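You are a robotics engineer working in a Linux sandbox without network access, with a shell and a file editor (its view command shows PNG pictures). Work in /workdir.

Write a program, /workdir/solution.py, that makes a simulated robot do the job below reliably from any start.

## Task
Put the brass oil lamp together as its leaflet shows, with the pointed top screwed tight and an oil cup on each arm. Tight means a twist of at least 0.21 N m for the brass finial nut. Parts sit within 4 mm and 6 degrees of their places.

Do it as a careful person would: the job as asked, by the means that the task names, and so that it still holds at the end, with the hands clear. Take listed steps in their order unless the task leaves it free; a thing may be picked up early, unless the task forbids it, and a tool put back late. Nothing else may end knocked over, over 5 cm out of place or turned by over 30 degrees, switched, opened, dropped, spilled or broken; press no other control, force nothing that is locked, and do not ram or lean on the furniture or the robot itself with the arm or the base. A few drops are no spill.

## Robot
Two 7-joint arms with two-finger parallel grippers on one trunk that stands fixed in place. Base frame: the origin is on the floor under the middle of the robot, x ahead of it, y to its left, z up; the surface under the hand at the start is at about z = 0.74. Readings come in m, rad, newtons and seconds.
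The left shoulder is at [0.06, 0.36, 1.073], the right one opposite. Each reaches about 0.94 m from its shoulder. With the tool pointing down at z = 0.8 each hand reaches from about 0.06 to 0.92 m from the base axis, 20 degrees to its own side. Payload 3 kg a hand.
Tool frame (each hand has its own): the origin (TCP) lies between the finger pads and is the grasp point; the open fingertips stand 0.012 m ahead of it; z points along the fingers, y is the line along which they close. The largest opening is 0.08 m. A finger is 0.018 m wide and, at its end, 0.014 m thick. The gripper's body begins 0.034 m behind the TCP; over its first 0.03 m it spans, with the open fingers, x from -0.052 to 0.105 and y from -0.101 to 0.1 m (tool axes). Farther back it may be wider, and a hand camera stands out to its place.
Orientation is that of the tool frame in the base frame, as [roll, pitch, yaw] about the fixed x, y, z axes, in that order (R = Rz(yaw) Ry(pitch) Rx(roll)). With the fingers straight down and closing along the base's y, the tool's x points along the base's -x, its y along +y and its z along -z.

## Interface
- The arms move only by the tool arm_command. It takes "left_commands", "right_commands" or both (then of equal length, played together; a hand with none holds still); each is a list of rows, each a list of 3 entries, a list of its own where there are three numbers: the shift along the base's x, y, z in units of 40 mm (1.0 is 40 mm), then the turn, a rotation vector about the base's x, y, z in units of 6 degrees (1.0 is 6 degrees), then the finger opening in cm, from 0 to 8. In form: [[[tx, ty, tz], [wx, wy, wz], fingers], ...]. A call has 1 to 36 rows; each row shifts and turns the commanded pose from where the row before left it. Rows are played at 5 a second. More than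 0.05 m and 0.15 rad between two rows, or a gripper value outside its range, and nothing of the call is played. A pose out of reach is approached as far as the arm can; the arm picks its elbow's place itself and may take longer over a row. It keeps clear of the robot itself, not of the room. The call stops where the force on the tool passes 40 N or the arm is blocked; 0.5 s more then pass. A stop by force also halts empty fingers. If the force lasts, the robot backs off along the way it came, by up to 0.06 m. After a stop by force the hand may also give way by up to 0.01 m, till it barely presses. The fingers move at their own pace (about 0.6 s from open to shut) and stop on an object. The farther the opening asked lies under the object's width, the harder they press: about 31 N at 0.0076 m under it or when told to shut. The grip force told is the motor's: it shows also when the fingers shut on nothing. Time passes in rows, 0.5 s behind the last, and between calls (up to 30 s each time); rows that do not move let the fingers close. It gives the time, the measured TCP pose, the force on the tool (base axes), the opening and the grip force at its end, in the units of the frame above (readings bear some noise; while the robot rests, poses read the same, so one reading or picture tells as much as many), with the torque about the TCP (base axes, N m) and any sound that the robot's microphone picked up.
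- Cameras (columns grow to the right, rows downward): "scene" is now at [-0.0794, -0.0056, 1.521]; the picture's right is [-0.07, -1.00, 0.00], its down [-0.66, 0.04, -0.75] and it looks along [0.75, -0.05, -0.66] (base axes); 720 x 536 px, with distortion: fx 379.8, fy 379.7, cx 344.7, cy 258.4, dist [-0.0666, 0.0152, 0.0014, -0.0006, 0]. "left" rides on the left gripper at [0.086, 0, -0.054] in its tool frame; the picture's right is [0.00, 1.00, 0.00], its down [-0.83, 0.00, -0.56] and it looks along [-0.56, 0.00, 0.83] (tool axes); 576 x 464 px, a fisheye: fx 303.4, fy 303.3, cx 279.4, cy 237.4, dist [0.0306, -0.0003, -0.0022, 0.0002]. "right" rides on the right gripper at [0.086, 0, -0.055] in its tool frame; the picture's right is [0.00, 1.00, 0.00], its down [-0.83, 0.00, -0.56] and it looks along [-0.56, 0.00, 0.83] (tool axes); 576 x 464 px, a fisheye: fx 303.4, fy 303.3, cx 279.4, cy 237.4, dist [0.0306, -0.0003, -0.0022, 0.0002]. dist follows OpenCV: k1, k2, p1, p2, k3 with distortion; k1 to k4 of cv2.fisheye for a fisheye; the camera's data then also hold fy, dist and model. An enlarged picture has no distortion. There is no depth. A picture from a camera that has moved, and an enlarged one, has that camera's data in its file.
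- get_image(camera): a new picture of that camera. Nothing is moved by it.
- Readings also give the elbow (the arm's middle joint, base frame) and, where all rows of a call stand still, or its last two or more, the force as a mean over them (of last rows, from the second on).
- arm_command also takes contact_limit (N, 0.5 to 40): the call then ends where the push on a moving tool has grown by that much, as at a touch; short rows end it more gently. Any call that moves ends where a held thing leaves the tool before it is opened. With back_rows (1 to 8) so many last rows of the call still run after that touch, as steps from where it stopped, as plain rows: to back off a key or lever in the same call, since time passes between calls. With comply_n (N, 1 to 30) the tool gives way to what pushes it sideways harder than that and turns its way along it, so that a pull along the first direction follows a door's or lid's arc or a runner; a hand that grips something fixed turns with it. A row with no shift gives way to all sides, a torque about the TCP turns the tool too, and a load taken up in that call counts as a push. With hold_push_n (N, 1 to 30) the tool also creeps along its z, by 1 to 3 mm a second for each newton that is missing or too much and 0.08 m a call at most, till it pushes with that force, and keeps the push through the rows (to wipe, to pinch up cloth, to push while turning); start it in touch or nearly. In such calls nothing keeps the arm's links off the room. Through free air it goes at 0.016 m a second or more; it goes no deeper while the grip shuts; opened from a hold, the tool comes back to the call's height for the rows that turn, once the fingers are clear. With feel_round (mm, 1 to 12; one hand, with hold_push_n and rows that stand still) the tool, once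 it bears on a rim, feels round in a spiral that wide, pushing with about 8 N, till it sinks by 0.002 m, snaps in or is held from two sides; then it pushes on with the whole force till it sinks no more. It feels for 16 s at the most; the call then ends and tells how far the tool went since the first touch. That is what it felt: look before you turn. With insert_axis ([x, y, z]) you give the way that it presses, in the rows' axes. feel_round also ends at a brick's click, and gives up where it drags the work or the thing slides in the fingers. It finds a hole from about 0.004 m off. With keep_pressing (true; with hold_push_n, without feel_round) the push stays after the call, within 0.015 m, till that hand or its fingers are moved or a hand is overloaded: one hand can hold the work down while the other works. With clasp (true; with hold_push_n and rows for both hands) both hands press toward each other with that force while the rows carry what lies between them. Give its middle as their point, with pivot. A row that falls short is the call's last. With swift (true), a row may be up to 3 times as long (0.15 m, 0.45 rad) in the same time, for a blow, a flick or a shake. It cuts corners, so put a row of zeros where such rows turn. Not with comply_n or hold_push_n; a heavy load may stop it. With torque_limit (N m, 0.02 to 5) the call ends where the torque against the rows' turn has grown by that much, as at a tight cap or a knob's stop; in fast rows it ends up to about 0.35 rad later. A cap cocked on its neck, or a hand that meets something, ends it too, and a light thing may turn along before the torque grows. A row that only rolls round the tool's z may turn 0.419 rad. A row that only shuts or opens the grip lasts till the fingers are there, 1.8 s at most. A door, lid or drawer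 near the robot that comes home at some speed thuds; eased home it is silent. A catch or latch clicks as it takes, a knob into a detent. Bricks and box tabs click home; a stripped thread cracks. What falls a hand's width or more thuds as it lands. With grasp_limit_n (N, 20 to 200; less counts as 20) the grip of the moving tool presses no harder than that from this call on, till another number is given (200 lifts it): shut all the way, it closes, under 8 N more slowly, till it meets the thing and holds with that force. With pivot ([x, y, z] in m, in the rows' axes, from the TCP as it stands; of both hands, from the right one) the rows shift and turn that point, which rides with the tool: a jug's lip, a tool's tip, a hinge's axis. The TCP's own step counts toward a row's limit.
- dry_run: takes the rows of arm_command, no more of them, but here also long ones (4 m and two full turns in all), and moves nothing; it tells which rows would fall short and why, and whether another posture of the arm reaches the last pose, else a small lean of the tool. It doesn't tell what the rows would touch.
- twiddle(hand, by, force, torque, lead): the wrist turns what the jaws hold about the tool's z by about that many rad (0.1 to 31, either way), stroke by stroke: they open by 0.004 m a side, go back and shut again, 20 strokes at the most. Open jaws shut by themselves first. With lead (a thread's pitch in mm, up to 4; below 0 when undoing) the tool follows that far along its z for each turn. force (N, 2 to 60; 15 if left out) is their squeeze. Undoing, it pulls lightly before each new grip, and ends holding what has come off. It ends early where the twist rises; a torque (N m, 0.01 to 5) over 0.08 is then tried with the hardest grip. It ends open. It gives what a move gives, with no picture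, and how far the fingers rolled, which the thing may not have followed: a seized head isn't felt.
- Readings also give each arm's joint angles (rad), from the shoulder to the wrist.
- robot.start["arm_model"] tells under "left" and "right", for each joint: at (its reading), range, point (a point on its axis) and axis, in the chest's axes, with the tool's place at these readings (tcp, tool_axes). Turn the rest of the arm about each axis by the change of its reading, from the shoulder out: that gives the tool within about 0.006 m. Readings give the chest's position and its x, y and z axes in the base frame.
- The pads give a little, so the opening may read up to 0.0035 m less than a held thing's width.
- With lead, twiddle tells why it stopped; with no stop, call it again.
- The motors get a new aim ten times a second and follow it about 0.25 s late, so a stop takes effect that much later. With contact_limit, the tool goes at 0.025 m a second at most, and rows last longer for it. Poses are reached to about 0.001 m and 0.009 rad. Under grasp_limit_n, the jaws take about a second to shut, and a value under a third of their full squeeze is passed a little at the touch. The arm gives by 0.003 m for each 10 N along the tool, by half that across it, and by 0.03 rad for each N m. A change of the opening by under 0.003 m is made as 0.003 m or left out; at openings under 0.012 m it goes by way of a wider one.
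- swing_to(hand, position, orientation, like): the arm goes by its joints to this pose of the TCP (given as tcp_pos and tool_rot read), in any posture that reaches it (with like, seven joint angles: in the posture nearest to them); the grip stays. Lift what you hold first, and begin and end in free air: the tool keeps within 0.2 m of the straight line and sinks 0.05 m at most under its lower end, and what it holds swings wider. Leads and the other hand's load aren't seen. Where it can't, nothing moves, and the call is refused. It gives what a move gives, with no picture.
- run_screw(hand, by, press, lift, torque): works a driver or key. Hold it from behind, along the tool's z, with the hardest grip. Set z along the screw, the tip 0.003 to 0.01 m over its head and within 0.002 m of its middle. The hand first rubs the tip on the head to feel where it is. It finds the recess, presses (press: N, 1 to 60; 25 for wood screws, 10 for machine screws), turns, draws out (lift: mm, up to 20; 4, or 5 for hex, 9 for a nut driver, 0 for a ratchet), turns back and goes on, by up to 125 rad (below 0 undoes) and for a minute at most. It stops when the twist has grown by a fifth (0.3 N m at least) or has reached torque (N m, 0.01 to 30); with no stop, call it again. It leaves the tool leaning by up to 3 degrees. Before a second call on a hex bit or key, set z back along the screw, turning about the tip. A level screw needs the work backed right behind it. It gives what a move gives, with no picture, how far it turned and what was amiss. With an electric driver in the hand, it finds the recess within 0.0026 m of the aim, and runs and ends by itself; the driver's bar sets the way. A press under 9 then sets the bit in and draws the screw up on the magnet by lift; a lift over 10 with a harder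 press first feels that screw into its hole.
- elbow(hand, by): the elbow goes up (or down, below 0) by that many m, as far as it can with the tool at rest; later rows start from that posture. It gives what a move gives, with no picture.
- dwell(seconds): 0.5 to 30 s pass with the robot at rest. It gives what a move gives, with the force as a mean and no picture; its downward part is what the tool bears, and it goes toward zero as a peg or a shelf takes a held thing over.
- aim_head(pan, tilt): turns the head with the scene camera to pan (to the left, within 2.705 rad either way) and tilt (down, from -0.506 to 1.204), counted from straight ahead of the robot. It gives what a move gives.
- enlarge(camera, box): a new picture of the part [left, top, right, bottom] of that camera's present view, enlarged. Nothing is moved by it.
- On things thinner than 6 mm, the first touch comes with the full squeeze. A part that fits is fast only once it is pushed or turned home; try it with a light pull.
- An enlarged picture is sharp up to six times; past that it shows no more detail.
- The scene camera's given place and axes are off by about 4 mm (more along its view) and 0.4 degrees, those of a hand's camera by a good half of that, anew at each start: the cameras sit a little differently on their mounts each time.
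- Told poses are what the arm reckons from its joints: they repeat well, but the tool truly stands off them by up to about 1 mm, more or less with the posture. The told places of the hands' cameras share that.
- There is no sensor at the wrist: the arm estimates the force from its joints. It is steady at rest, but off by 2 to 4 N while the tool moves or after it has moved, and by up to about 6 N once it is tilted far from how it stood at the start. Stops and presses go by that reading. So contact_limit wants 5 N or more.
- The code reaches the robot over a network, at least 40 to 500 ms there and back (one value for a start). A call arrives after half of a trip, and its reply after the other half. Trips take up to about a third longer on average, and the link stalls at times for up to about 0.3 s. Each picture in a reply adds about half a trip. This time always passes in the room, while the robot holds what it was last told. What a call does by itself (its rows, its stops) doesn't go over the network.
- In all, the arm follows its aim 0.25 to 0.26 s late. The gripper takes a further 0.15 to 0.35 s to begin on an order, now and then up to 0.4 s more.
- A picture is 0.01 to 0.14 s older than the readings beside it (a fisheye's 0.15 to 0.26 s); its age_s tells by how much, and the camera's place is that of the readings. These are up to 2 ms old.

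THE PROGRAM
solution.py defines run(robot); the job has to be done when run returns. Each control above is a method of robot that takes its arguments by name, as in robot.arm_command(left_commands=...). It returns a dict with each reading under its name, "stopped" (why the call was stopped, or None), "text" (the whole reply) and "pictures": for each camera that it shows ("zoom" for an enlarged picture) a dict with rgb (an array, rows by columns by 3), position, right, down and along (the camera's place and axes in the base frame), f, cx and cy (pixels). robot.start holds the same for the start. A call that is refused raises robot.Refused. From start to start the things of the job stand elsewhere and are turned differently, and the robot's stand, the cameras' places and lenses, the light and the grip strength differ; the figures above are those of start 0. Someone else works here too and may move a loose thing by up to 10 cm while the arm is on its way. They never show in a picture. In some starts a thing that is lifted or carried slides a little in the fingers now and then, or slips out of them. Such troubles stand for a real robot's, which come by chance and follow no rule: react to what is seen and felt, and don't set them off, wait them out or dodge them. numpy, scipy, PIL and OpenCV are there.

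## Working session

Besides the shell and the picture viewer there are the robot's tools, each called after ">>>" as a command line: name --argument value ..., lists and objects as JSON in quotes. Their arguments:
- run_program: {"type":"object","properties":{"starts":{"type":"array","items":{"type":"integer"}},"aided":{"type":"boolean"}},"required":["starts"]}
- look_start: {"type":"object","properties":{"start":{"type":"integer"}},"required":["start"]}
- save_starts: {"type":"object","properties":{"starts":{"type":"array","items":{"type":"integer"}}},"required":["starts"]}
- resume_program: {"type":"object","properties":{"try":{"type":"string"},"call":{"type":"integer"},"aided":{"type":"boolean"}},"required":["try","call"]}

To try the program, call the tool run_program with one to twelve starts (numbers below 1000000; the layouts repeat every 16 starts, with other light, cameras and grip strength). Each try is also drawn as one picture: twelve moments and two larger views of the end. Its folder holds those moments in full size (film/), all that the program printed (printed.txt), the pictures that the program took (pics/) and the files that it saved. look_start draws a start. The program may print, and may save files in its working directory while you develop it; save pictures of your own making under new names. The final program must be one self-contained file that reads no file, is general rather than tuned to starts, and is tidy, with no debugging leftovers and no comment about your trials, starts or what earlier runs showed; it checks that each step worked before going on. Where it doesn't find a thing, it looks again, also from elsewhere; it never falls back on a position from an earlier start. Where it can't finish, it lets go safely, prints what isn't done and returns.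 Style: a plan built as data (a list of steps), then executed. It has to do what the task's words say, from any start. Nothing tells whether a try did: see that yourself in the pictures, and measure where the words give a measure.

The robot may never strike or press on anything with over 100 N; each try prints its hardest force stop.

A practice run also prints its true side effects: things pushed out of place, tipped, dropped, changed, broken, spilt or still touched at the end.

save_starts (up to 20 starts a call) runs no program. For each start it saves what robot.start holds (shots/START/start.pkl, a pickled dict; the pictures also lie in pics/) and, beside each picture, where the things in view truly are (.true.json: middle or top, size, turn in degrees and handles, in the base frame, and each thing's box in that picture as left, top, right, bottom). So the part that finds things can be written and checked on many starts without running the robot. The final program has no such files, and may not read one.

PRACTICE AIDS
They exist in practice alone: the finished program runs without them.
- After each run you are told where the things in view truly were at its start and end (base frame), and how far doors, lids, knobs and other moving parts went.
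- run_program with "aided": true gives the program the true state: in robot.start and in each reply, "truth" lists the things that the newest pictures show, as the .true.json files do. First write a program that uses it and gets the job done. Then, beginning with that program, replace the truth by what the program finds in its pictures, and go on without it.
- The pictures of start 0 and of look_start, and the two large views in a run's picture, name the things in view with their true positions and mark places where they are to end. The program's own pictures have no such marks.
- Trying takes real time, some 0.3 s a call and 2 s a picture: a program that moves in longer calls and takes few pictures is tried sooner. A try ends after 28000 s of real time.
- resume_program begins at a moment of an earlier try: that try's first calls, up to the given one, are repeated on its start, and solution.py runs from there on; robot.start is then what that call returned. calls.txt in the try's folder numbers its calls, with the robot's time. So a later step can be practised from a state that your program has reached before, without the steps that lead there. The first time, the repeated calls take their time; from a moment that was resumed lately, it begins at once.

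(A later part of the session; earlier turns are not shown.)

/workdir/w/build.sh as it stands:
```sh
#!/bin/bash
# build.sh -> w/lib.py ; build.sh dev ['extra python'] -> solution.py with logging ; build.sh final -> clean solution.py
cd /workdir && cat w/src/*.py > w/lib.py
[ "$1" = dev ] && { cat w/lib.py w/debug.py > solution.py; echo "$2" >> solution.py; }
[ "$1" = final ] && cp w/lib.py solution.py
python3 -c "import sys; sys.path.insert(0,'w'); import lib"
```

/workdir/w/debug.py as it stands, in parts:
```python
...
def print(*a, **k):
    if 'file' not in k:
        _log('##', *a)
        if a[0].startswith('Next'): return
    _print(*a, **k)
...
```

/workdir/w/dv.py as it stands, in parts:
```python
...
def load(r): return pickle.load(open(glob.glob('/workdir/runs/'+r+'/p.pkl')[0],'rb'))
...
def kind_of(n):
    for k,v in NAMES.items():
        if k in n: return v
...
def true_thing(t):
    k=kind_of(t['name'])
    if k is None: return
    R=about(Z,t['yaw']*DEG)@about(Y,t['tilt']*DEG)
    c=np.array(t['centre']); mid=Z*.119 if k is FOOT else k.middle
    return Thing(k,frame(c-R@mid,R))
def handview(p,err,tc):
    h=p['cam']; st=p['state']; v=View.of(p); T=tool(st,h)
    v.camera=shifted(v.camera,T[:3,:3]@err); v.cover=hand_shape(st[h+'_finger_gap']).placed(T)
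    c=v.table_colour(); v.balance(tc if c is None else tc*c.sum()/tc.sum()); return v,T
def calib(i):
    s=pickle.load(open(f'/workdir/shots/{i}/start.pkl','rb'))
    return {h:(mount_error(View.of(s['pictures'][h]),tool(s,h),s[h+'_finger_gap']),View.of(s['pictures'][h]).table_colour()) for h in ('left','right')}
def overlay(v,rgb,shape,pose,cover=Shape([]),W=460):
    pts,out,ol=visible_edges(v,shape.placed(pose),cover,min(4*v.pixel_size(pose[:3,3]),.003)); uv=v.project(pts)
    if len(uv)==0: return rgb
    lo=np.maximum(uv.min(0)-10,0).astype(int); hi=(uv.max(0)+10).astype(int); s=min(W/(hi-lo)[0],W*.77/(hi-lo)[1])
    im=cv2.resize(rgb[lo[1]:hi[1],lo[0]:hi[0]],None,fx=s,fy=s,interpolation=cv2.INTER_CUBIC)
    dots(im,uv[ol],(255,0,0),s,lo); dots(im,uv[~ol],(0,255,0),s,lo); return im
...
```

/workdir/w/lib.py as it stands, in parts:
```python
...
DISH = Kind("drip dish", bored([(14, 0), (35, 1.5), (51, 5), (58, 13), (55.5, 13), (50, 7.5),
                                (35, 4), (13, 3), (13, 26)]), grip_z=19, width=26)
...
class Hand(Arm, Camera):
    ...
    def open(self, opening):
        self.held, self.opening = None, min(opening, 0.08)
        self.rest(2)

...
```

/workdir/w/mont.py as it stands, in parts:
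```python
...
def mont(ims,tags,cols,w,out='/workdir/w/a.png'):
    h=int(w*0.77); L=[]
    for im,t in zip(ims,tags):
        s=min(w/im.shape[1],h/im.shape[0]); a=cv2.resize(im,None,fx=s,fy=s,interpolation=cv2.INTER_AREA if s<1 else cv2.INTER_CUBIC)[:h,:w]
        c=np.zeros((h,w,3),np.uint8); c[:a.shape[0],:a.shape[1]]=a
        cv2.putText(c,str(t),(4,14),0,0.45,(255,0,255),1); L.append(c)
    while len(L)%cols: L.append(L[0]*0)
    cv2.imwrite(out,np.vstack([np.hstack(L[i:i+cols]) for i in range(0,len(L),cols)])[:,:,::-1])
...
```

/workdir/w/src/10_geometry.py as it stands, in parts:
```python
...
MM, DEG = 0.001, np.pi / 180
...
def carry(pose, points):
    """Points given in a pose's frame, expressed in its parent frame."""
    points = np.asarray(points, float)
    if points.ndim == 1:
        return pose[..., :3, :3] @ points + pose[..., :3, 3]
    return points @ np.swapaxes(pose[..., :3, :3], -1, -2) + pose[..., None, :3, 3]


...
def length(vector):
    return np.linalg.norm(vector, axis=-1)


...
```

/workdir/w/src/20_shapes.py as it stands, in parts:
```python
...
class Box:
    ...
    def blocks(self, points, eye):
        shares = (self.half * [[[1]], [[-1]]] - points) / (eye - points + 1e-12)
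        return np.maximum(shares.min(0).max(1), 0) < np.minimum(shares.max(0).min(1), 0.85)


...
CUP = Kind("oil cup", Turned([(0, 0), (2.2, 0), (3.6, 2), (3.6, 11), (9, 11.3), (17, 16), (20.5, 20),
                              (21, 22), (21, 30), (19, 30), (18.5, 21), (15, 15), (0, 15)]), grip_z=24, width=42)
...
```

```bash
cd /workdir; cat w/dv.py; cat w/mont.py; ls runs; ls runs/013_start0
```

```text
import sys,os,pickle,glob; sys.path.insert(0,'/workdir/w')
from lib import *
from mont import mont
def tool(st,h): return frame(st[h+'_tcp_pos'],Rotation.from_euler('xyz',st[h+'_tool_rot']).as_matrix())
def load(r): return pickle.load(open(glob.glob('/workdir/runs/'+r+'/p.pkl')[0],'rb'))
def starts(): return [(i,pickle.load(open(f'/workdir/shots/{i}/start.pkl','rb'))) for i in sorted(os.listdir('/workdir/shots'),key=int)]
NAMES={'foot':FOOT,'collar':COLLAR,'dish':DISH,'vase':VASE,'bead':BEAD,'bracket':BRACKET,'reel':REEL,'finial':FINIAL,'oil cup':CUP}
def kind_of(n):
    for k,v in NAMES.items():
        if k in n: return v
def dots(im,uv,col,s=1,o=(0,0),r=1):
    for u in uv: cv2.circle(im,tuple(np.int32(np.round(((u-o+.5)*s-.5)*16))),r*16,col,-1,cv2.LINE_AA,4)
def true_thing(t):
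    k=kind_of(t['name'])
    if k is None: return
    R=about(Z,t['yaw']*DEG)@about(Y,t['tilt']*DEG)
    c=np.array(t['centre']); mid=Z*.119 if k is FOOT else k.middle
    return Thing(k,frame(c-R@mid,R))
def handview(p,err,tc):
    h=p['cam']; st=p['state']; v=View.of(p); T=tool(st,h)
    v.camera=shifted(v.camera,T[:3,:3]@err); v.cover=hand_shape(st[h+'_finger_gap']).placed(T)
    c=v.table_colour(); v.balance(tc if c is None else tc*c.sum()/tc.sum()); return v,T
def calib(i):
    s=pickle.load(open(f'/workdir/shots/{i}/start.pkl','rb'))
    return {h:(mount_error(View.of(s['pictures'][h]),tool(s,h),s[h+'_finger_gap']),View.of(s['pictures'][h]).table_colour()) for h in ('left','right')}
def overlay(v,rgb,shape,pose,cover=Shape([]),W=460):
    pts,out,ol=visible_edges(v,shape.placed(pose),cover,min(4*v.pixel_size(pose[:3,3]),.003)); uv=v.project(pts)
    if len(uv)==0: return rgb
    lo=np.maximum(uv.min(0)-10,0).astype(int); hi=(uv.max(0)+10).astype(int); s=min(W/(hi-lo)[0],W*.77/(hi-lo)[1])
    im=cv2.resize(rgb[lo[1]:hi[1],lo[0]:hi[0]],None,fx=s,fy=s,interpolation=cv2.INTER_CUBIC)
    dots(im,uv[ol],(255,0,0),s,lo); dots(im,uv[~ol],(0,255,0),s,lo); return im
def judge(found,truth,v,tol=.015):
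    T=[t for t in map(true_thing,truth) if t]; out=[]; sup=[]
    for f in found:
        m=[t for t in T if t.kind is f.kind and length(t.middle-f.middle)<tol and abs(t.pose[2,2]-f.pose[2,2])<.2]
        if m: T.remove(m[0]); sup.append(round(f.support,2))
        else: out.append(f'FALSE {f.kind.name} {f.middle.round(2)} z{f.pose[2,2]:.1f} {f.support:.2f}')
    for t in T:
        S=t.shape.surface
        if v.shows(v.project(S)).mean()>.95 and v.cover.blocks(S,v.eye).mean()<.2: out.append(f'MISS {t.kind.name} {t.middle.round(2)} d{length(t.middle-v.eye):.2f}')
    return len(sup),min(sup,default=0),out
import pickle,sys,numpy as np,cv2
def mont(ims,tags,cols,w,out='/workdir/w/a.png'):
    h=int(w*0.77); L=[]
    for im,t in zip(ims,tags):
        s=min(w/im.shape[1],h/im.shape[0]); a=cv2.resize(im,None,fx=s,fy=s,interpolation=cv2.INTER_AREA if s<1 else cv2.INTER_CUBIC)[:h,:w]
        c=np.zeros((h,w,3),np.uint8); c[:a.shape[0],:a.shape[1]]=a
        cv2.putText(c,str(t),(4,14),0,0.45,(255,0,255),1); L.append(c)
    while len(L)%cols: L.append(L[0]*0)
    cv2.imwrite(out,np.vstack([np.hstack(L[i:i+cols]) for i in range(0,len(L),cols)])[:,:,::-1])
if __name__=='__main__':
    import glob
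    P=pickle.load(open(glob.glob('/workdir/runs/'+sys.argv[1]+'*/p.pkl')[0],'rb'))
    if len(sys.argv)==2: print([(i,p['tag']) for i,p in enumerate(P)]); sys.exit()
    I=list(eval(sys.argv[2],{'n':len(P)})); cols=int(sys.argv[3]); w=int(sys.argv[4]) if len(sys.argv)>4 else 1400//cols
    mont([P[i]['rgb'] for i in I],[f"{i} {P[i]['tag']}" for i in I],cols,w)
002_start0
004_start0
005_start4
006_start12
007_start0
007_start12
008_start0
009_start0
010_start0
011_start0
012_start1003
012_start17
012_start18
012_start28
012_start4
012_start7
013_start0
calls.txt
film
film.png
log.txt
p.pkl
pics
printed.txt
solution.py
start.pkl
```

```bash
cd /workdir && cut -c1-170 runs/013_start0/log.txt | head -120
```

```text
   0.0 c0 p-1 mount [array([ 3. ,  2.1, -3.6]), array([ 1.7, -1.7, -2.9])]
   0.0 c0 p-1 ## Next: find the lamp's foot.
   0.0 c0 p-1 SURVEY 
   3.5 c1 p-1   move l (0.3598 0.5608 1.0798 y30 t-0.0) off [-0.2  0.8 -0.2] F [ 0.7  0.3 -0.4] gap 0.0799 q [-0.3 -0.6 -0.3  2.6 -0.2  1.1  0.1]
   7.6 c2 p-1   move r (0.3594 -0.5596 1.0798 y-30 t-0.2) off [-0.6  0.4 -0.2] F [ 1.4  0.1 -0.7] gap 0.0799 q [-0.2 -0.6 -0.3  2.6 -0.2  1.2  0.1]
   8.8 c5 p1   found drip dish [0.841 0.128] 0.62; oil cup [ 0.559 -0.127] 0.72; oil cup [ 0.619 -0.006] 0.74; ball bead [0.871 0.304] 0.76; vase stem [0.6   0.185] 0.82;
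   8.8 c6 p2   found oil cup [ 0.566 -0.348] 0.76; oil cup [ 0.559 -0.126] 0.72; oil cup [ 0.629 -0.499] 0.80; oil cup [ 0.619 -0.005] 0.73; oil cup [ 0.742 -0.405] 0.80;
   8.8 c6 p2   misfit [-0.011  0.001  0.   ]
   8.8 c6 p2 ## Next: put the bell collar on the rod.
   8.8 c6 p2   better_stand [ 0.739 -0.099  0.74 ]
  42.7 c7 p2   move r (0.7610 -0.0533 1.0238 y45 t8.2) off [ 0.7  0.  -0.6] F [-0.1 -0.1 -0.7] gap 0.0428 q [ 0.3  0.7  0.1  1.2 -0.   1.1 -0.4]
  42.7 c8 p3   sight True [ 0.765 -0.047  0.74 ] yaw 0.0 sup 0.79 ERR [ 0.3 -1.9  0. ] truetilt 0
  44.7 c9 p3   move r (0.7602 -0.0525 1.0107 y45 t7.9) off [-0.2 -0.7  1.2] F [1.2 0.4 0.4] gap 0.0428
  47.9 c10 p3   move r (0.7656 -0.0467 0.9600 y45 t7.9) off [0.3 0.2 0. ] F [ 0.  -0.2 -1.4] gap 0.0428
  49.7 c11 p3   shut 0.0078 31.5 [-2.1  1.2 -0.3]
  53.0 c12 p3   move r (0.7385 -0.0989 0.9695 y45 t8.2) off [ 0.3 -2.1  0.4] F [  1.1   1.6 -16. ] gap 0.0078
  54.8 c13 p3   move r (0.7379 -0.0968 0.9609 y45 t8.2) off [-0.3 -0.   1.3] F [  0.7  -0.3 -11. ] gap 0.0078
  59.5 c15 p3   move r (0.7313 -0.1025 1.0238 y45 t8.1) off [-0.4  0.8 -1.7] F [ 1.1 -0.4 -3. ] gap 0.0428
  59.5 c16 p4   sight True [ 0.738 -0.099  0.74 ] yaw 0.0 sup 0.79 ERR [ 0.4 -1.6  0. ] truetilt 0
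  59.5 c16 p4 PICK bell collar left (0.6985 0.0661 0.7650 y300 t32.0) cost 1.0
  65.6 c17 p4   move r (0.3599 -0.5606 1.0798 y-30 t-0.1) off [-0.1 -0.6 -0.2] F [-0.1  0.4 -0.3] gap 0.0428 q [-0.3 -0.6 -0.3  2.6 -0.2  1.1  0.1]
  71.2 c18 p4   move l (0.6814 0.0957 0.8203 y-60 t32.1) off [ 0.1 -0.2  0.1] F [-1.9  0.7 -0.5] gap 0.0469 q [ 0.1  0.7  0.3  1.9  0.9  0.2 -1.5]
  71.2 c19 p5   found drip dish [0.831 0.132] 0.48; oil cup [ 0.609 -0.004] 0.58; bell collar [0.7   0.068] 0.81
  75.7 c20 p5   move l (0.6865 0.0914 0.8073 y-60 t32.1) off [-0.1  0.4 -0.1] F [-0.9  1.2 -1. ] gap 0.0469
  78.9 c21 p5   move l (0.6994 0.0689 0.7657 y-60 t32.0) off [-0.4  0.8  0.7] F [-1.6  0.7 -0.2] gap 0.0469
  80.8 c22 p5   shut 0.0262 31.2 [-1.8  1.2  0. ]
  83.4 c23 p5   move l (0.6881 0.0896 0.8216 y-60 t31.8) off [ 0.5 -0.1 -0.1] F [-2.4  0.2 -2.5] gap 0.0262
  83.4 c24 p6   load bell collar sup 0.70 padin [-0.6  0.8 25.5] uptilt 33.4 ERR [-0.5  1.1 -0. ] truetilt 0
  86.6 c25 p6   move l (0.6568 -0.0988 1.0283 y-60 t33.5) off [-0.9  0.1  0.3] F [-2.   0.9 -2.4] gap 0.0262 q [ 0.6  0.4  0.   1.7  0.5  0.5 -0.8]
  87.5 c27 p7   sight True [ 0.739 -0.096  0.74 ] yaw 0.0 sup 0.79 ERR [1.1 0.6 0. ] truetilt 0
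  87.5 c27 p7   load bell collar sup 0.87 padin [-1.   1.8 25.6] uptilt 33.0 ERR [ 1.   0.5 -0.4] truetilt 1
  87.5 c27 p7   bearing -0.4
  90.4 c28 p7   move l (0.7386 -0.0949 1.0165 y-60 t33.2) off [ 0.5 -0.4 -0.1] F [-1.3 -0.3 -1.7] gap 0.0262
  91.2 c30 p8   load bell collar sup 0.90 padin [-1.3  1.4 25.9] uptilt 33.2 ERR [ 0.9  0.6 -0.3] truetilt 1
  91.2 c30 p8   bearing -0.2
  92.4 c31 p8   move l (0.7374 -0.0948 1.0172 y-60 t33.2) off [-0.4  0.6  0.3] F [-0.7  0.2 -2.5] gap 0.0262
  92.4 c31 p8   lined up True [ 0.739 -0.097  0.74 ] ERR [1.1 0.2 0. ] truetilt 0
  98.5 c32 p8   move l (0.7379 -0.0957 0.9543 y-60 t33.2) off [ 0.5 -0.9  0.3] F [-2.2  1.6 -2.6] gap 0.0262
  98.5 c32 p8 SLIDE_DOWN 
 102.3 c33 p8   move l (0.7354 -0.0903 0.9538 y-60 t53.8) off [-0.5  1.9  1. ] F [-5.3  4.3 -0.7] gap 0.0078
 103.7 c34 p8    stopped: stopped in row 4 (left hand): the force on the tool changed by as much as was asked; the commanded pose now lies on the row's line, as far along
 103.7 c34 p8   move l (0.7347 -0.0898 0.9526 y-60 t54.3) off [ -0.7   0.5 145.1] F [-6.   2.7 -2.2] gap 0.0078
 108.0 c36 p8   move l (0.7089 -0.0461 0.9909 y-60 t53.9) off [ 0.  -1.9  0.2] F [-0.9 -0.3 -0.9] gap 0.0466
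 108.0 c37 p9   evidence bell collar 0.79 ERR [0.1 1.2 0. ] truetilt 0
 108.0 c37 p9 ## Next: put the drip dish on the rod.
 108.0 c37 p9 PICK drip dish left (0.8305 0.1322 0.7590 y330 t32.0) cost 0.0
 112.9 c38 p9   move l (0.8013 0.1492 0.8147 y-30 t32.0) off [ 0.6 -0.2  0.6] F [-2.5 -0.9 -1.9] gap 0.0466 q [ 0.3  0.9 -0.   1.6  0.7  0.2 -0.9]
 112.9 c39 p10   found drip dish [0.83  0.132] 0.48
 115.9 c40 p10   move l (0.8068 0.1448 0.8013 y-30 t32.0) off [-0.6 -0.2  0. ] F [-1.7 -0.5 -0.9] gap 0.0466
 119.2 c41 p10   move l (0.8313 0.1318 0.7594 y-30 t32.0) off [1.  0.  0.5] F [-2.1  0.9 -2. ] gap 0.0466
 120.8 c42 p10   shut 0.0258 31.1 [-1.1  1.6 -1.7]
 123.4 c43 p10   move l (0.8098 0.1441 0.8160 y-30 t32.0) off [-0.8  0.3  0.4] F [-1.2  1.1 -4.4] gap 0.0258
 123.4 c44 p11   load drip dish sup 0.65 padin [ 6.  -3.9 18.9] uptilt 41.2 ERR [-7.   5.5  1.3] truetilt 0
 126.8 c45 p11   move l (0.7804 -0.0276 1.0211 y-60 t41.0) off [ 0.6 -0.4 -0.9] F [-1.8  1.2 -3.7] gap 0.0258 q [ 0.4  0.7  0.1  1.4  0.6  0.5 -1.1]
 127.7 c47 p12   sight True [ 0.739 -0.097  0.74 ] yaw 0.0 sup 0.74 ERR [0.1 1.5 0. ] truetilt 0
 127.7 c47 p12   load drip dish sup 0.58 padin [-5.1  2.9 30.3] uptilt 52.6 ERR [  0.7  -0.2 -12.2] truetilt 9
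 127.7 c47 p12   bearing 0.0
 130.9 c48 p12   move l (0.7357 -0.0918 1.0221 y-60 t52.6) off [-0.1 -0.1  0.8] F [-2.1  1.7 -3.4] gap 0.0258
 131.9 c50 p13   load drip dish sup 0.69 padin [-5.   2.8 29.8] uptilt 53.2 ERR [  2.3  -2.7 -11.7] truetilt 21
 131.9 c50 p13   bearing 0.7
 133.1 c51 p13   move l (0.7361 -0.0902 1.0212 y-60 t53.2) off [0.1 0.3 0.4] F [-2.3  0.8 -4.1] gap 0.0258
 133.1 c51 p13   lined up True [ 0.739 -0.095  0.74 ] ERR [0.1 2.7 0. ] truetilt 0
 136.9 c52 p13    stopped: stopped in row 16 (left hand): the force on the tool changed by as much as was asked; the commanded pose now lies on the row's line, as far alo
 136.9 c52 p13   move l (0.7362 -0.0919 0.9876 y-60 t53.4) off [ 0.1 -1.7 33.6] F [-2.2 -2.3 -2.8] gap 0.0258
 136.9 c52 p13 SLIDE_DOWN 
 139.1 c53 p13   move l (0.7357 -0.0915 0.9881 y-60 t53.8) off [-0.4  0.3  0.6] F [-2.  -2.  -2.5] gap 0.0258
 140.6 c54 p13    stopped: stopped in row 4 (left hand): the force on the tool changed by as much as was asked; the commanded pose now lies on the row's line, as far alon
 140.6 c54 p13   move l (0.7359 -0.0914 0.9873 y-60 t53.9) off [  0.2   0.1 149. ] F [-1.5 -1.8 -3.4] gap 0.0258
 141.8 c55 p13    TXT heard: thud
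 144.2 c56 p13   move l (0.7099 -0.0445 1.0260 y-60 t53.9) off [ 0.1 -0.  -0.1] F [-2.8  0.4 -2.2] gap 0.0456
 144.2 c57 p14   evidence drip dish 0.62 ERR [0.1 2.7 0. ] truetilt 0
 144.2 c57 p14 ## Next: put the vase stem on the rod.
 144.2 c57 p14 PICK vase stem right (0.5892 0.1864 0.7860 y60 t32.0) cost 0.0
 150.8 c58 p14   move l (0.3588 0.5603 1.0802 y30 t-0.1) off [-1.2  0.3  0.2] F [ 0.1 -0.1 -0.9] gap 0.0456 q [-0.5 -0.6 -0.   2.6 -0.   1.1 -0.1]
 156.4 c59 p14   move r (0.5721 0.1566 0.8404 y60 t31.8) off [ 0.1 -0.  -0.8] F [-1.6 -1.7 -1.1] gap 0.0479 q [ 0.4  0.8  0.3  1.8 -0.3  0.  -0.1]
 156.4 c60 p15   found vase stem [0.593 0.188] 0.61; reel stem [0.549 0.254] 0.57
 161.0 c61 p15   move r (0.5789 0.1651 0.8284 y60 t32.2) off [-0.5  0.  -0. ] F [-1.1 -0.6 -1. ] gap 0.0479
 164.2 c62 p15   move r (0.5935 0.1879 0.7867 y60 t31.8) off [ 0.8 -0.1  0.6] F [-0.4 -1.3 -0.7] gap 0.0479
 165.8 c63 p15   shut 0.0258 31.3 [ 0.1 -1.3 -1.9]
 168.5 c64 p15   move r (0.5816 0.1672 0.8433 y60 t31.8) off [ 0.  -0.1  0.5] F [-1.4 -0.9 -3.2] gap 0.0258
 168.5 c65 p16   load vase stem sup 0.87 padin [ 0.3  0.  45.8] uptilt 33.8 ERR [0.2 0.4 0.5] truetilt 1
 172.5 c66 p16   move r (0.6610 -0.0737 1.0493 y45 t34.1) off [-0.4  0.3  0.3] F [-1.7 -0.4 -5.1] gap 0.0258 q [-0.3  0.2  0.8  2.1  0.1  0.3 -0.5]
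 173.3 c68 p17   sight True [ 0.739 -0.1    0.74 ] yaw 0.0 sup 0.75 ERR [-0.2 -1.8  0. ] truetilt 0
 173.3 c68 p17   load vase stem sup 0.89 padin [-0.2 -0.3 45.6] uptilt 34.3 ERR [0.6 0.2 0.3] truetilt 2
 173.3 c68 p17   bearing 0.7
 176.3 c69 p17   move r (0.7381 -0.0994 1.0357 y45 t34.3) off [ 0.   0.2 -0.9] F [-1.4 -1.3 -4. ] gap 0.0258
 177.1 c71 p18   load vase stem sup 0.88 padin [ 0.3 -0.5 45.9] uptilt 34.3 ERR [-0.5  0.8  0.6] truetilt 2
 177.1 c71 p18   bearing 1.1
 178.4 c72 p18   move r (0.7375 -0.0995 1.0367 y45 t34.6) off [-0.   0.1 -0.1] F [-1.1 -0.3 -2.7] gap 0.0258
 178.4 c72 p18   lined up True [ 0.738 -0.099  0.74 ] ERR [-1.2 -1.4  0. ] truetilt 0
 184.7 c73 p18    stopped: stopped in row 29 (right hand): the force on the tool changed by as much as was asked; the commanded pose now lies on the row's line, as far al
 184.7 c73 p18   move r (0.7383 -0.0989 0.9748 y45 t34.6) off [ 0.8  0.6 20.8] F [ 1.4  1.9 -3.9] gap 0.0258
 184.7 c73 p18 SLIDE_DOWN 
 188.7 c74 p18   move r (0.7386 -0.0983 0.9744 y45 t53.9) off [ 0.3  0.6 -0.3] F [ 0.7  2.7 -4. ] gap 0.0258
 194.0 c75 p18   move r (0.7380 -0.0988 0.8804 y45 t53.6) off [-0.6 -0.5  0.9] F [ 1.1 -1.3 -2.4] gap 0.0258
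 197.8 c77 p18   move r (0.7016 -0.1359 0.9188 y45 t54.0) off [ 0.5  0.  -0.1] F [-1.7 -0.7 -1.8] gap 0.0476
 197.8 c78 p19   evidence vase stem 0.76 ERR [-0.2 -0.4  0. ] truetilt 0
 197.8 c78 p19 ## Next: put the ball bead on the rod.
 197.8 c78 p19 PICK ball bead left (0.8593 0.3056 0.7550 y345 t32.0) cost 0.0
 203.5 c79 p19   move r (0.3592 -0.5604 1.0796 y-30 t-0.1) off [-0.8 -0.4 -0.4] F [-0.1 -0.1  0. ] gap 0.0476 q [-2.6  1.1  2.2  2.6 -0.8  1.5  0.6]
 209.4 c80 p19   move l (0.8258 0.3149 0.8103 y-15 t32.2) off [-0.2  0.4  0.1] F [-1.6 -0.2 -1. ] gap 0.0537 q [-0.2  0.9  0.2  1.7 -0.2  0.1 -0.2]
 209.4 c81 p20   found ball bead [0.861 0.305] 0.70
 211.5 c82 p20   move l (0.8349 0.3107 0.7974 y-15 t31.7) off [-0.4 -1.1  0. ] F [-1.8  1.5 -1.9] gap 0.0537
 214.7 c83 p20   move l (0.8610 0.3050 0.7553 y-15 t31.9) off [0.1 0.1 0.3] F [-2.   0.4 -0.4] gap 0.0537
 216.9 c84 p20   shut 0.0326 31.0 [-1.6  1.4 -0.9]
 219.5 c85 p20   move l (0.8378 0.3114 0.8116 y-15 t32.3) off [-0.   0.1  0.2] F [-0.5  0.1 -1.9] gap 0.0326
 219.5 c86 p21   load ball bead sup 0.95 padin [ 0.2 -0.3 14.9] uptilt 31.2 ERR [1.7 0.7 0.7] truetilt 0
 223.4 c87 p21   move l (0.7594 -0.0218 1.0176 y-45 t31.3) off [ 0.4 -0.2 -0.4] F [-0.8  1.2 -3. ] gap 0.0326 q [ 0.1  0.7  0.5  1.5 -0.2  0.5 -0.2]
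 224.3 c89 p22   sight True [ 0.737 -0.098  0.74 ] yaw 0.0 sup 0.71 ERR [-0.6  1.4  0. ] truetilt 0
 224.3 c89 p22   load ball bead sup 0.99 padin [ 1.  -0.5 15. ] uptilt 32.3 ERR [0.9 0.5 0.6] truetilt 1
 224.3 c89 p22   bearing 0.5
 227.3 c90 p22   move l (0.7373 -0.0982 1.0058 y-45 t32.1) off [-0.6  0.3 -0.3] F [-1.5  1.5 -2.8] gap 0.0326
 228.1 c92 p23   load ball bead sup 0.99 padin [ 1.  -0.6 14.7] uptilt 32.3 ERR [0.9 0.7 0.7] truetilt 0
 228.1 c92 p23   bearing 0.4
 229.3 c93 p23   move l (0.7383 -0.0995 1.0064 y-45 t32.5) off [ 0.  -1.   0.7] F [-0.8  0.8 -2.7] gap 0.0326
 229.3 c93 p23   lined up True [ 0.738 -0.098  0.74 ] ERR [-0.2  1.5  0. ] truetilt 0
 232.7 c94 p23    stopped: stopped in row 14 (left hand): the force on the tool changed by as much as was asked; the commanded pose now lies on the row's line, as far alo
 232.7 c94 p23   move l (0.7379 -0.0984 0.9775 y-45 t32.4) off [-0.4  1.1 23.5] F [-3.7  0.6 -1.7] gap 0.0313
 234.5 c95 p23   move l (0.7392 -0.1005 1.0060 y-45 t32.5) off [ 0.9 -1.  -0.4] F [-1.4 -0.5 -3.3] gap 0.0309
 236.5 c96 p23   move l (0.7584 -0.0193 1.0181 y-45 t32.2) off [-0.6  0.4  0.1] F [-0.3 -0.8 -2.1] gap 0.0309 q [ 0.1  0.7  0.5  1.5 -0.2  0.5 -0.2]
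```

```bash
cd /workdir && python3 w/mont.py 013_start0 '[8,10,11,12,13,14]' 3
```

```text
(no output)
```

View /workdir/w/a.png

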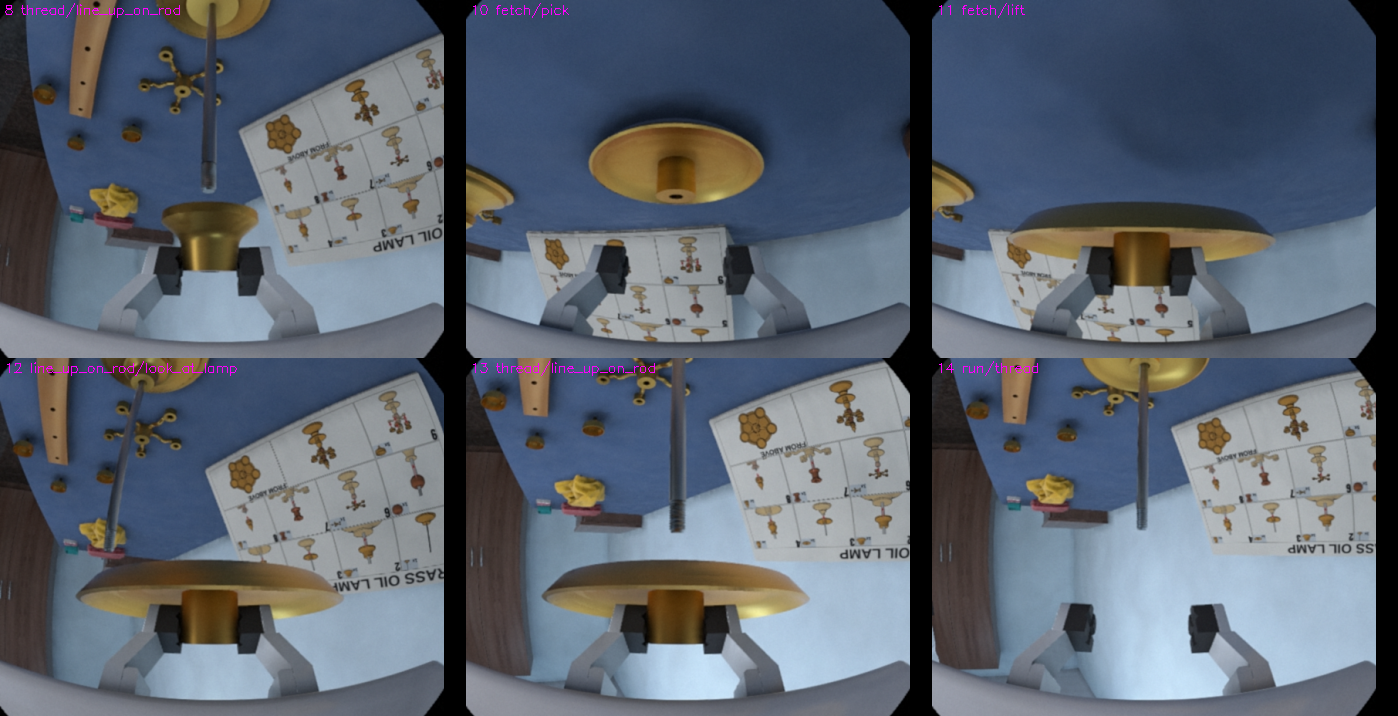

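```bash
cd /workdir && cat > w/t1.py <<'E'
from dv import *
P=load('013_start0'); C=calib(0)
print(P[11]['state']['truth'][0])
ims=[];tags=[]
for i,k in ((10,DISH),(11,DISH),(5,DISH),(14,DISH)):
    p=P[i]; v,T=handview(p,*C[p['cam']])
    t=[true_thing(t) for t in p['state']['truth'] if kind_of(t['name']) is k][0]
    ims.append(overlay(v,p['rgb'],k,t.pose,W=700)); tags.append(i)
mont(ims,tags,2,700)
E
python3 w/t1.py
```

```text
{'name': 'brass lamp foot', 'centre': [0.739, -0.098, 0.859], 'size': [0.132, 0.132, 0.238], 'yaw': -180.0, 'tilt': 0, 'foot_top_z': [0.74, 0.978]}
```

View /workdir/w/a.png

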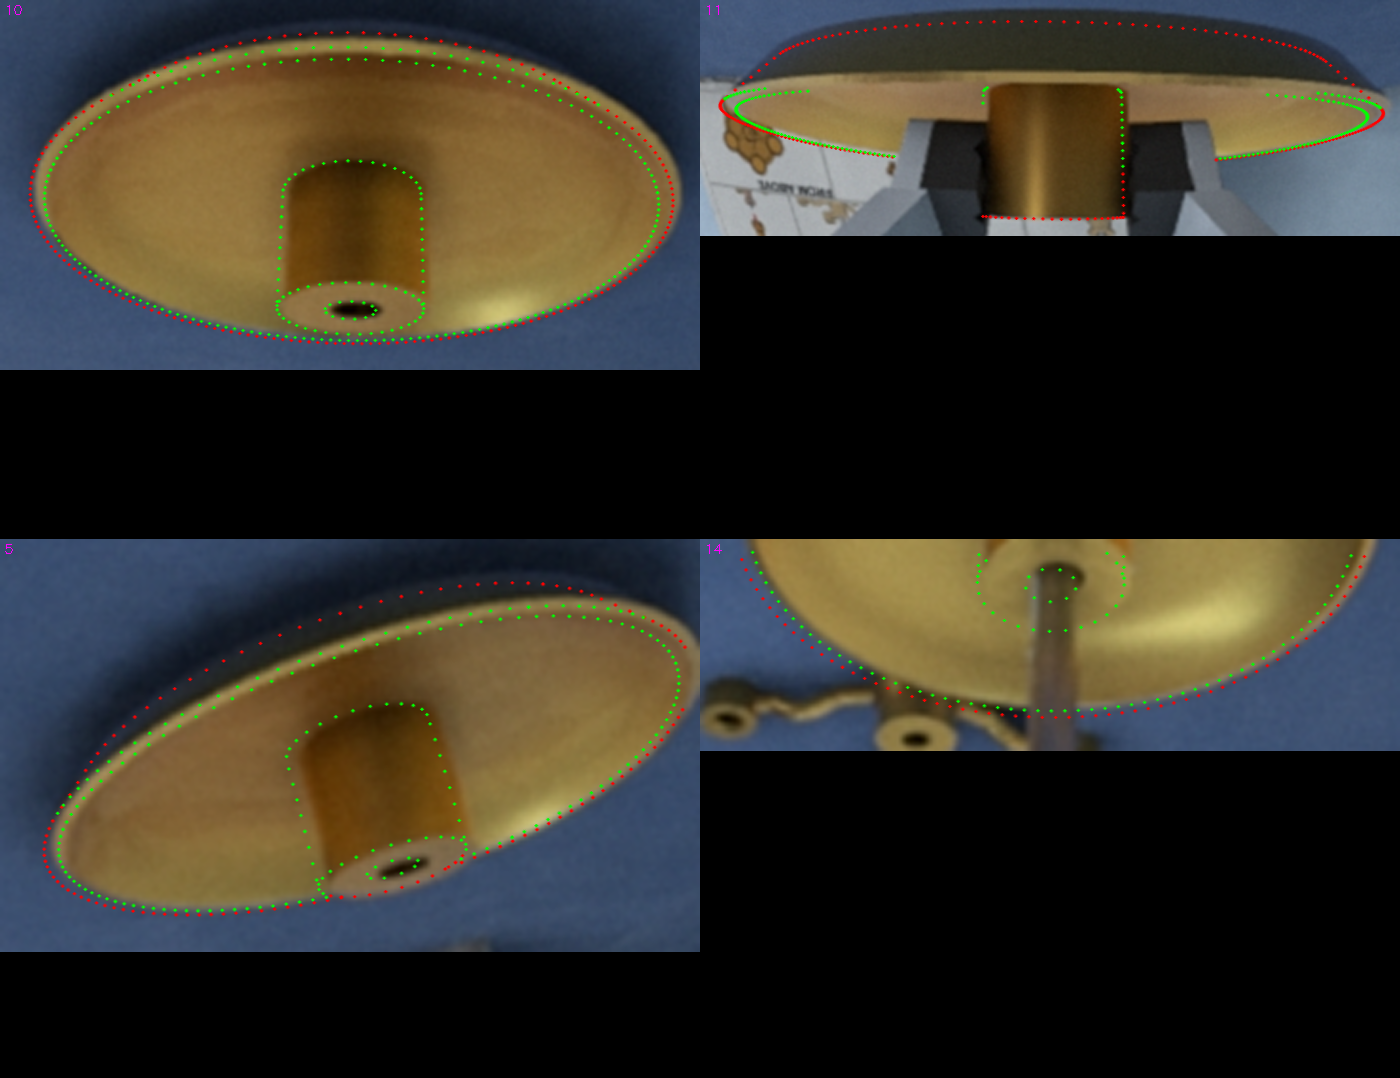

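```bash
cd /workdir && python3 - <<'E'
import re
s=open('w/src/20_shapes.py').read()
s=s.replace("""        return np.maximum(shares.min(0).max(1), 0) < np.minimum(shares.max(0).min(1), 0.85)""",
"""        lens = 1 - 15 * MM / length(eye - points)
        return np.maximum(shares.min(0).max(1), 0) < np.minimum(shares.max(0).min(1), lens)""")
open('w/src/20_shapes.py','w').write(s)
E
w/build.sh; grep -n "load oil cup\|load finial\|evidence oil\|PICK oil" runs/013_start0/log.txt | cut -c1-150 | awk 'NR%2==1' | head -40
cat > w/t1.py <<'E'
from dv import *
P=load('013_start0'); C=calib(0)
ims=[];tags=[]
for i,k in ((61,CUP),(62,CUP),(63,CUP),(64,CUP),(70,CUP),(71,CUP),(75,CUP),(80,CUP),(81,CUP)):
    p=P[i]; v,T=handview(p,*C[p['cam']])
    t=min([true_thing(t) for t in p['state']['truth'] if kind_of(t['name']) is k],key=lambda t:length(t.middle-carry(T,Z*.03)))
    ims.append(overlay(v,p['rgb'],k,t.pose,W=460)); tags.append(i)
mont(ims,tags,3,460)
E
python3 w/t1.py
```

```text
188: 370.3 c153 p38   load finial sup 0.61 padin [-1.7  0.4 15.1] uptilt -72.6 ERR [ 2.1 -1.5 -0.5] truetilt 106
205: 417.3 c170 p42   load finial sup 0.76 padin [-0.   0.8 16.8] uptilt 2.3 ERR [-0.4 -1.   0.8] truetilt 5
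217: 430.6 c179 p44   load finial sup 0.80 padin [-0.1  0.1 16.4] uptilt -6.7 ERR [-1.7 -1.4  1.3] truetilt 2
230: 443.6 c188 p46   load finial sup 0.78 padin [ 0.3  0.  16.3] uptilt -9.1 ERR [-2.  -0.8  1.7] truetilt 5
243: 456.6 c197 p48   load finial sup 0.71 padin [ 0.3 -0.  16.7] uptilt -11.8 ERR [-0.6 -0.8  1.3] truetilt 0
256: 471.6 c206 p50   load finial sup 0.78 padin [ 0.2 -0.1 17.1] uptilt -14.0 ERR [-0.6 -0.6  0.7] truetilt 0
336: 797.1 c295 p60 PICK oil cup right (0.7312 -0.4037 0.7639 y45 t-24.0) cost 0.0
346: 825.5 c305 p63   load oil cup sup 0.75 padin [-0.  -0.5 23.4] uptilt -23.7 ERR [-0.5 -0.2  1.4] truetilt 8
353: 835.2 c310 p64 PICK oil cup right (0.6080 -0.0041 0.7639 y90 t-24.0) cost 0.1
363: 868.7 c321 p67   load oil cup sup 0.72 padin [ 0.2  0.  22.2] uptilt -23.6 ERR [-0.3  1.2  2.1] truetilt 8
370: 878.4 c326 p68 PICK oil cup right (0.6173 -0.4972 0.7639 y0 t16.0) cost 0.0
380: 899.4 c336 p71   load oil cup sup 0.60 padin [ 4.2 -0.9 23.6] uptilt 17.7 ERR [-3.9 -0.6  1.8] truetilt 1
392: 917.3 c347 p73   evidence oil cup 0.70 ERR [ 0.6 -0.4  0. ] truetilt 0
401: 935.3 c354 p75   load oil cup sup 0.53 padin [-0.8 -0.7 24.3] uptilt 0.6 ERR [1.2 1.8 0.4] truetilt 0
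411: 970.8 c363 p77   load oil cup sup 0.79 padin [ 1.3  0.4 22.7] uptilt 1.1 ERR [-1.2  0.1  2.3] truetilt 0
418: 980.3 c368 p78 PICK oil cup right (0.5542 -0.3463 0.7639 y0 t0.0) cost 0.1
428:1010.4 c378 p81   load oil cup sup 0.84 padin [ 1.2 -0.2 21.6] uptilt -0.0 ERR [ 0.  -1.2  2.7] truetilt 1
438:1040.4 c387 p84   evidence oil cup 0.61 ERR [-1.4 -1.2  0. ] truetilt 0
440:1040.4 c387 p84   evidence oil cup 0.73 ERR [-0.4 -2.2  0. ] truetilt 0
442:1040.4 c387 p84   evidence oil cup 0.85 ERR [-0.7 -1.   0. ] truetilt 0
```

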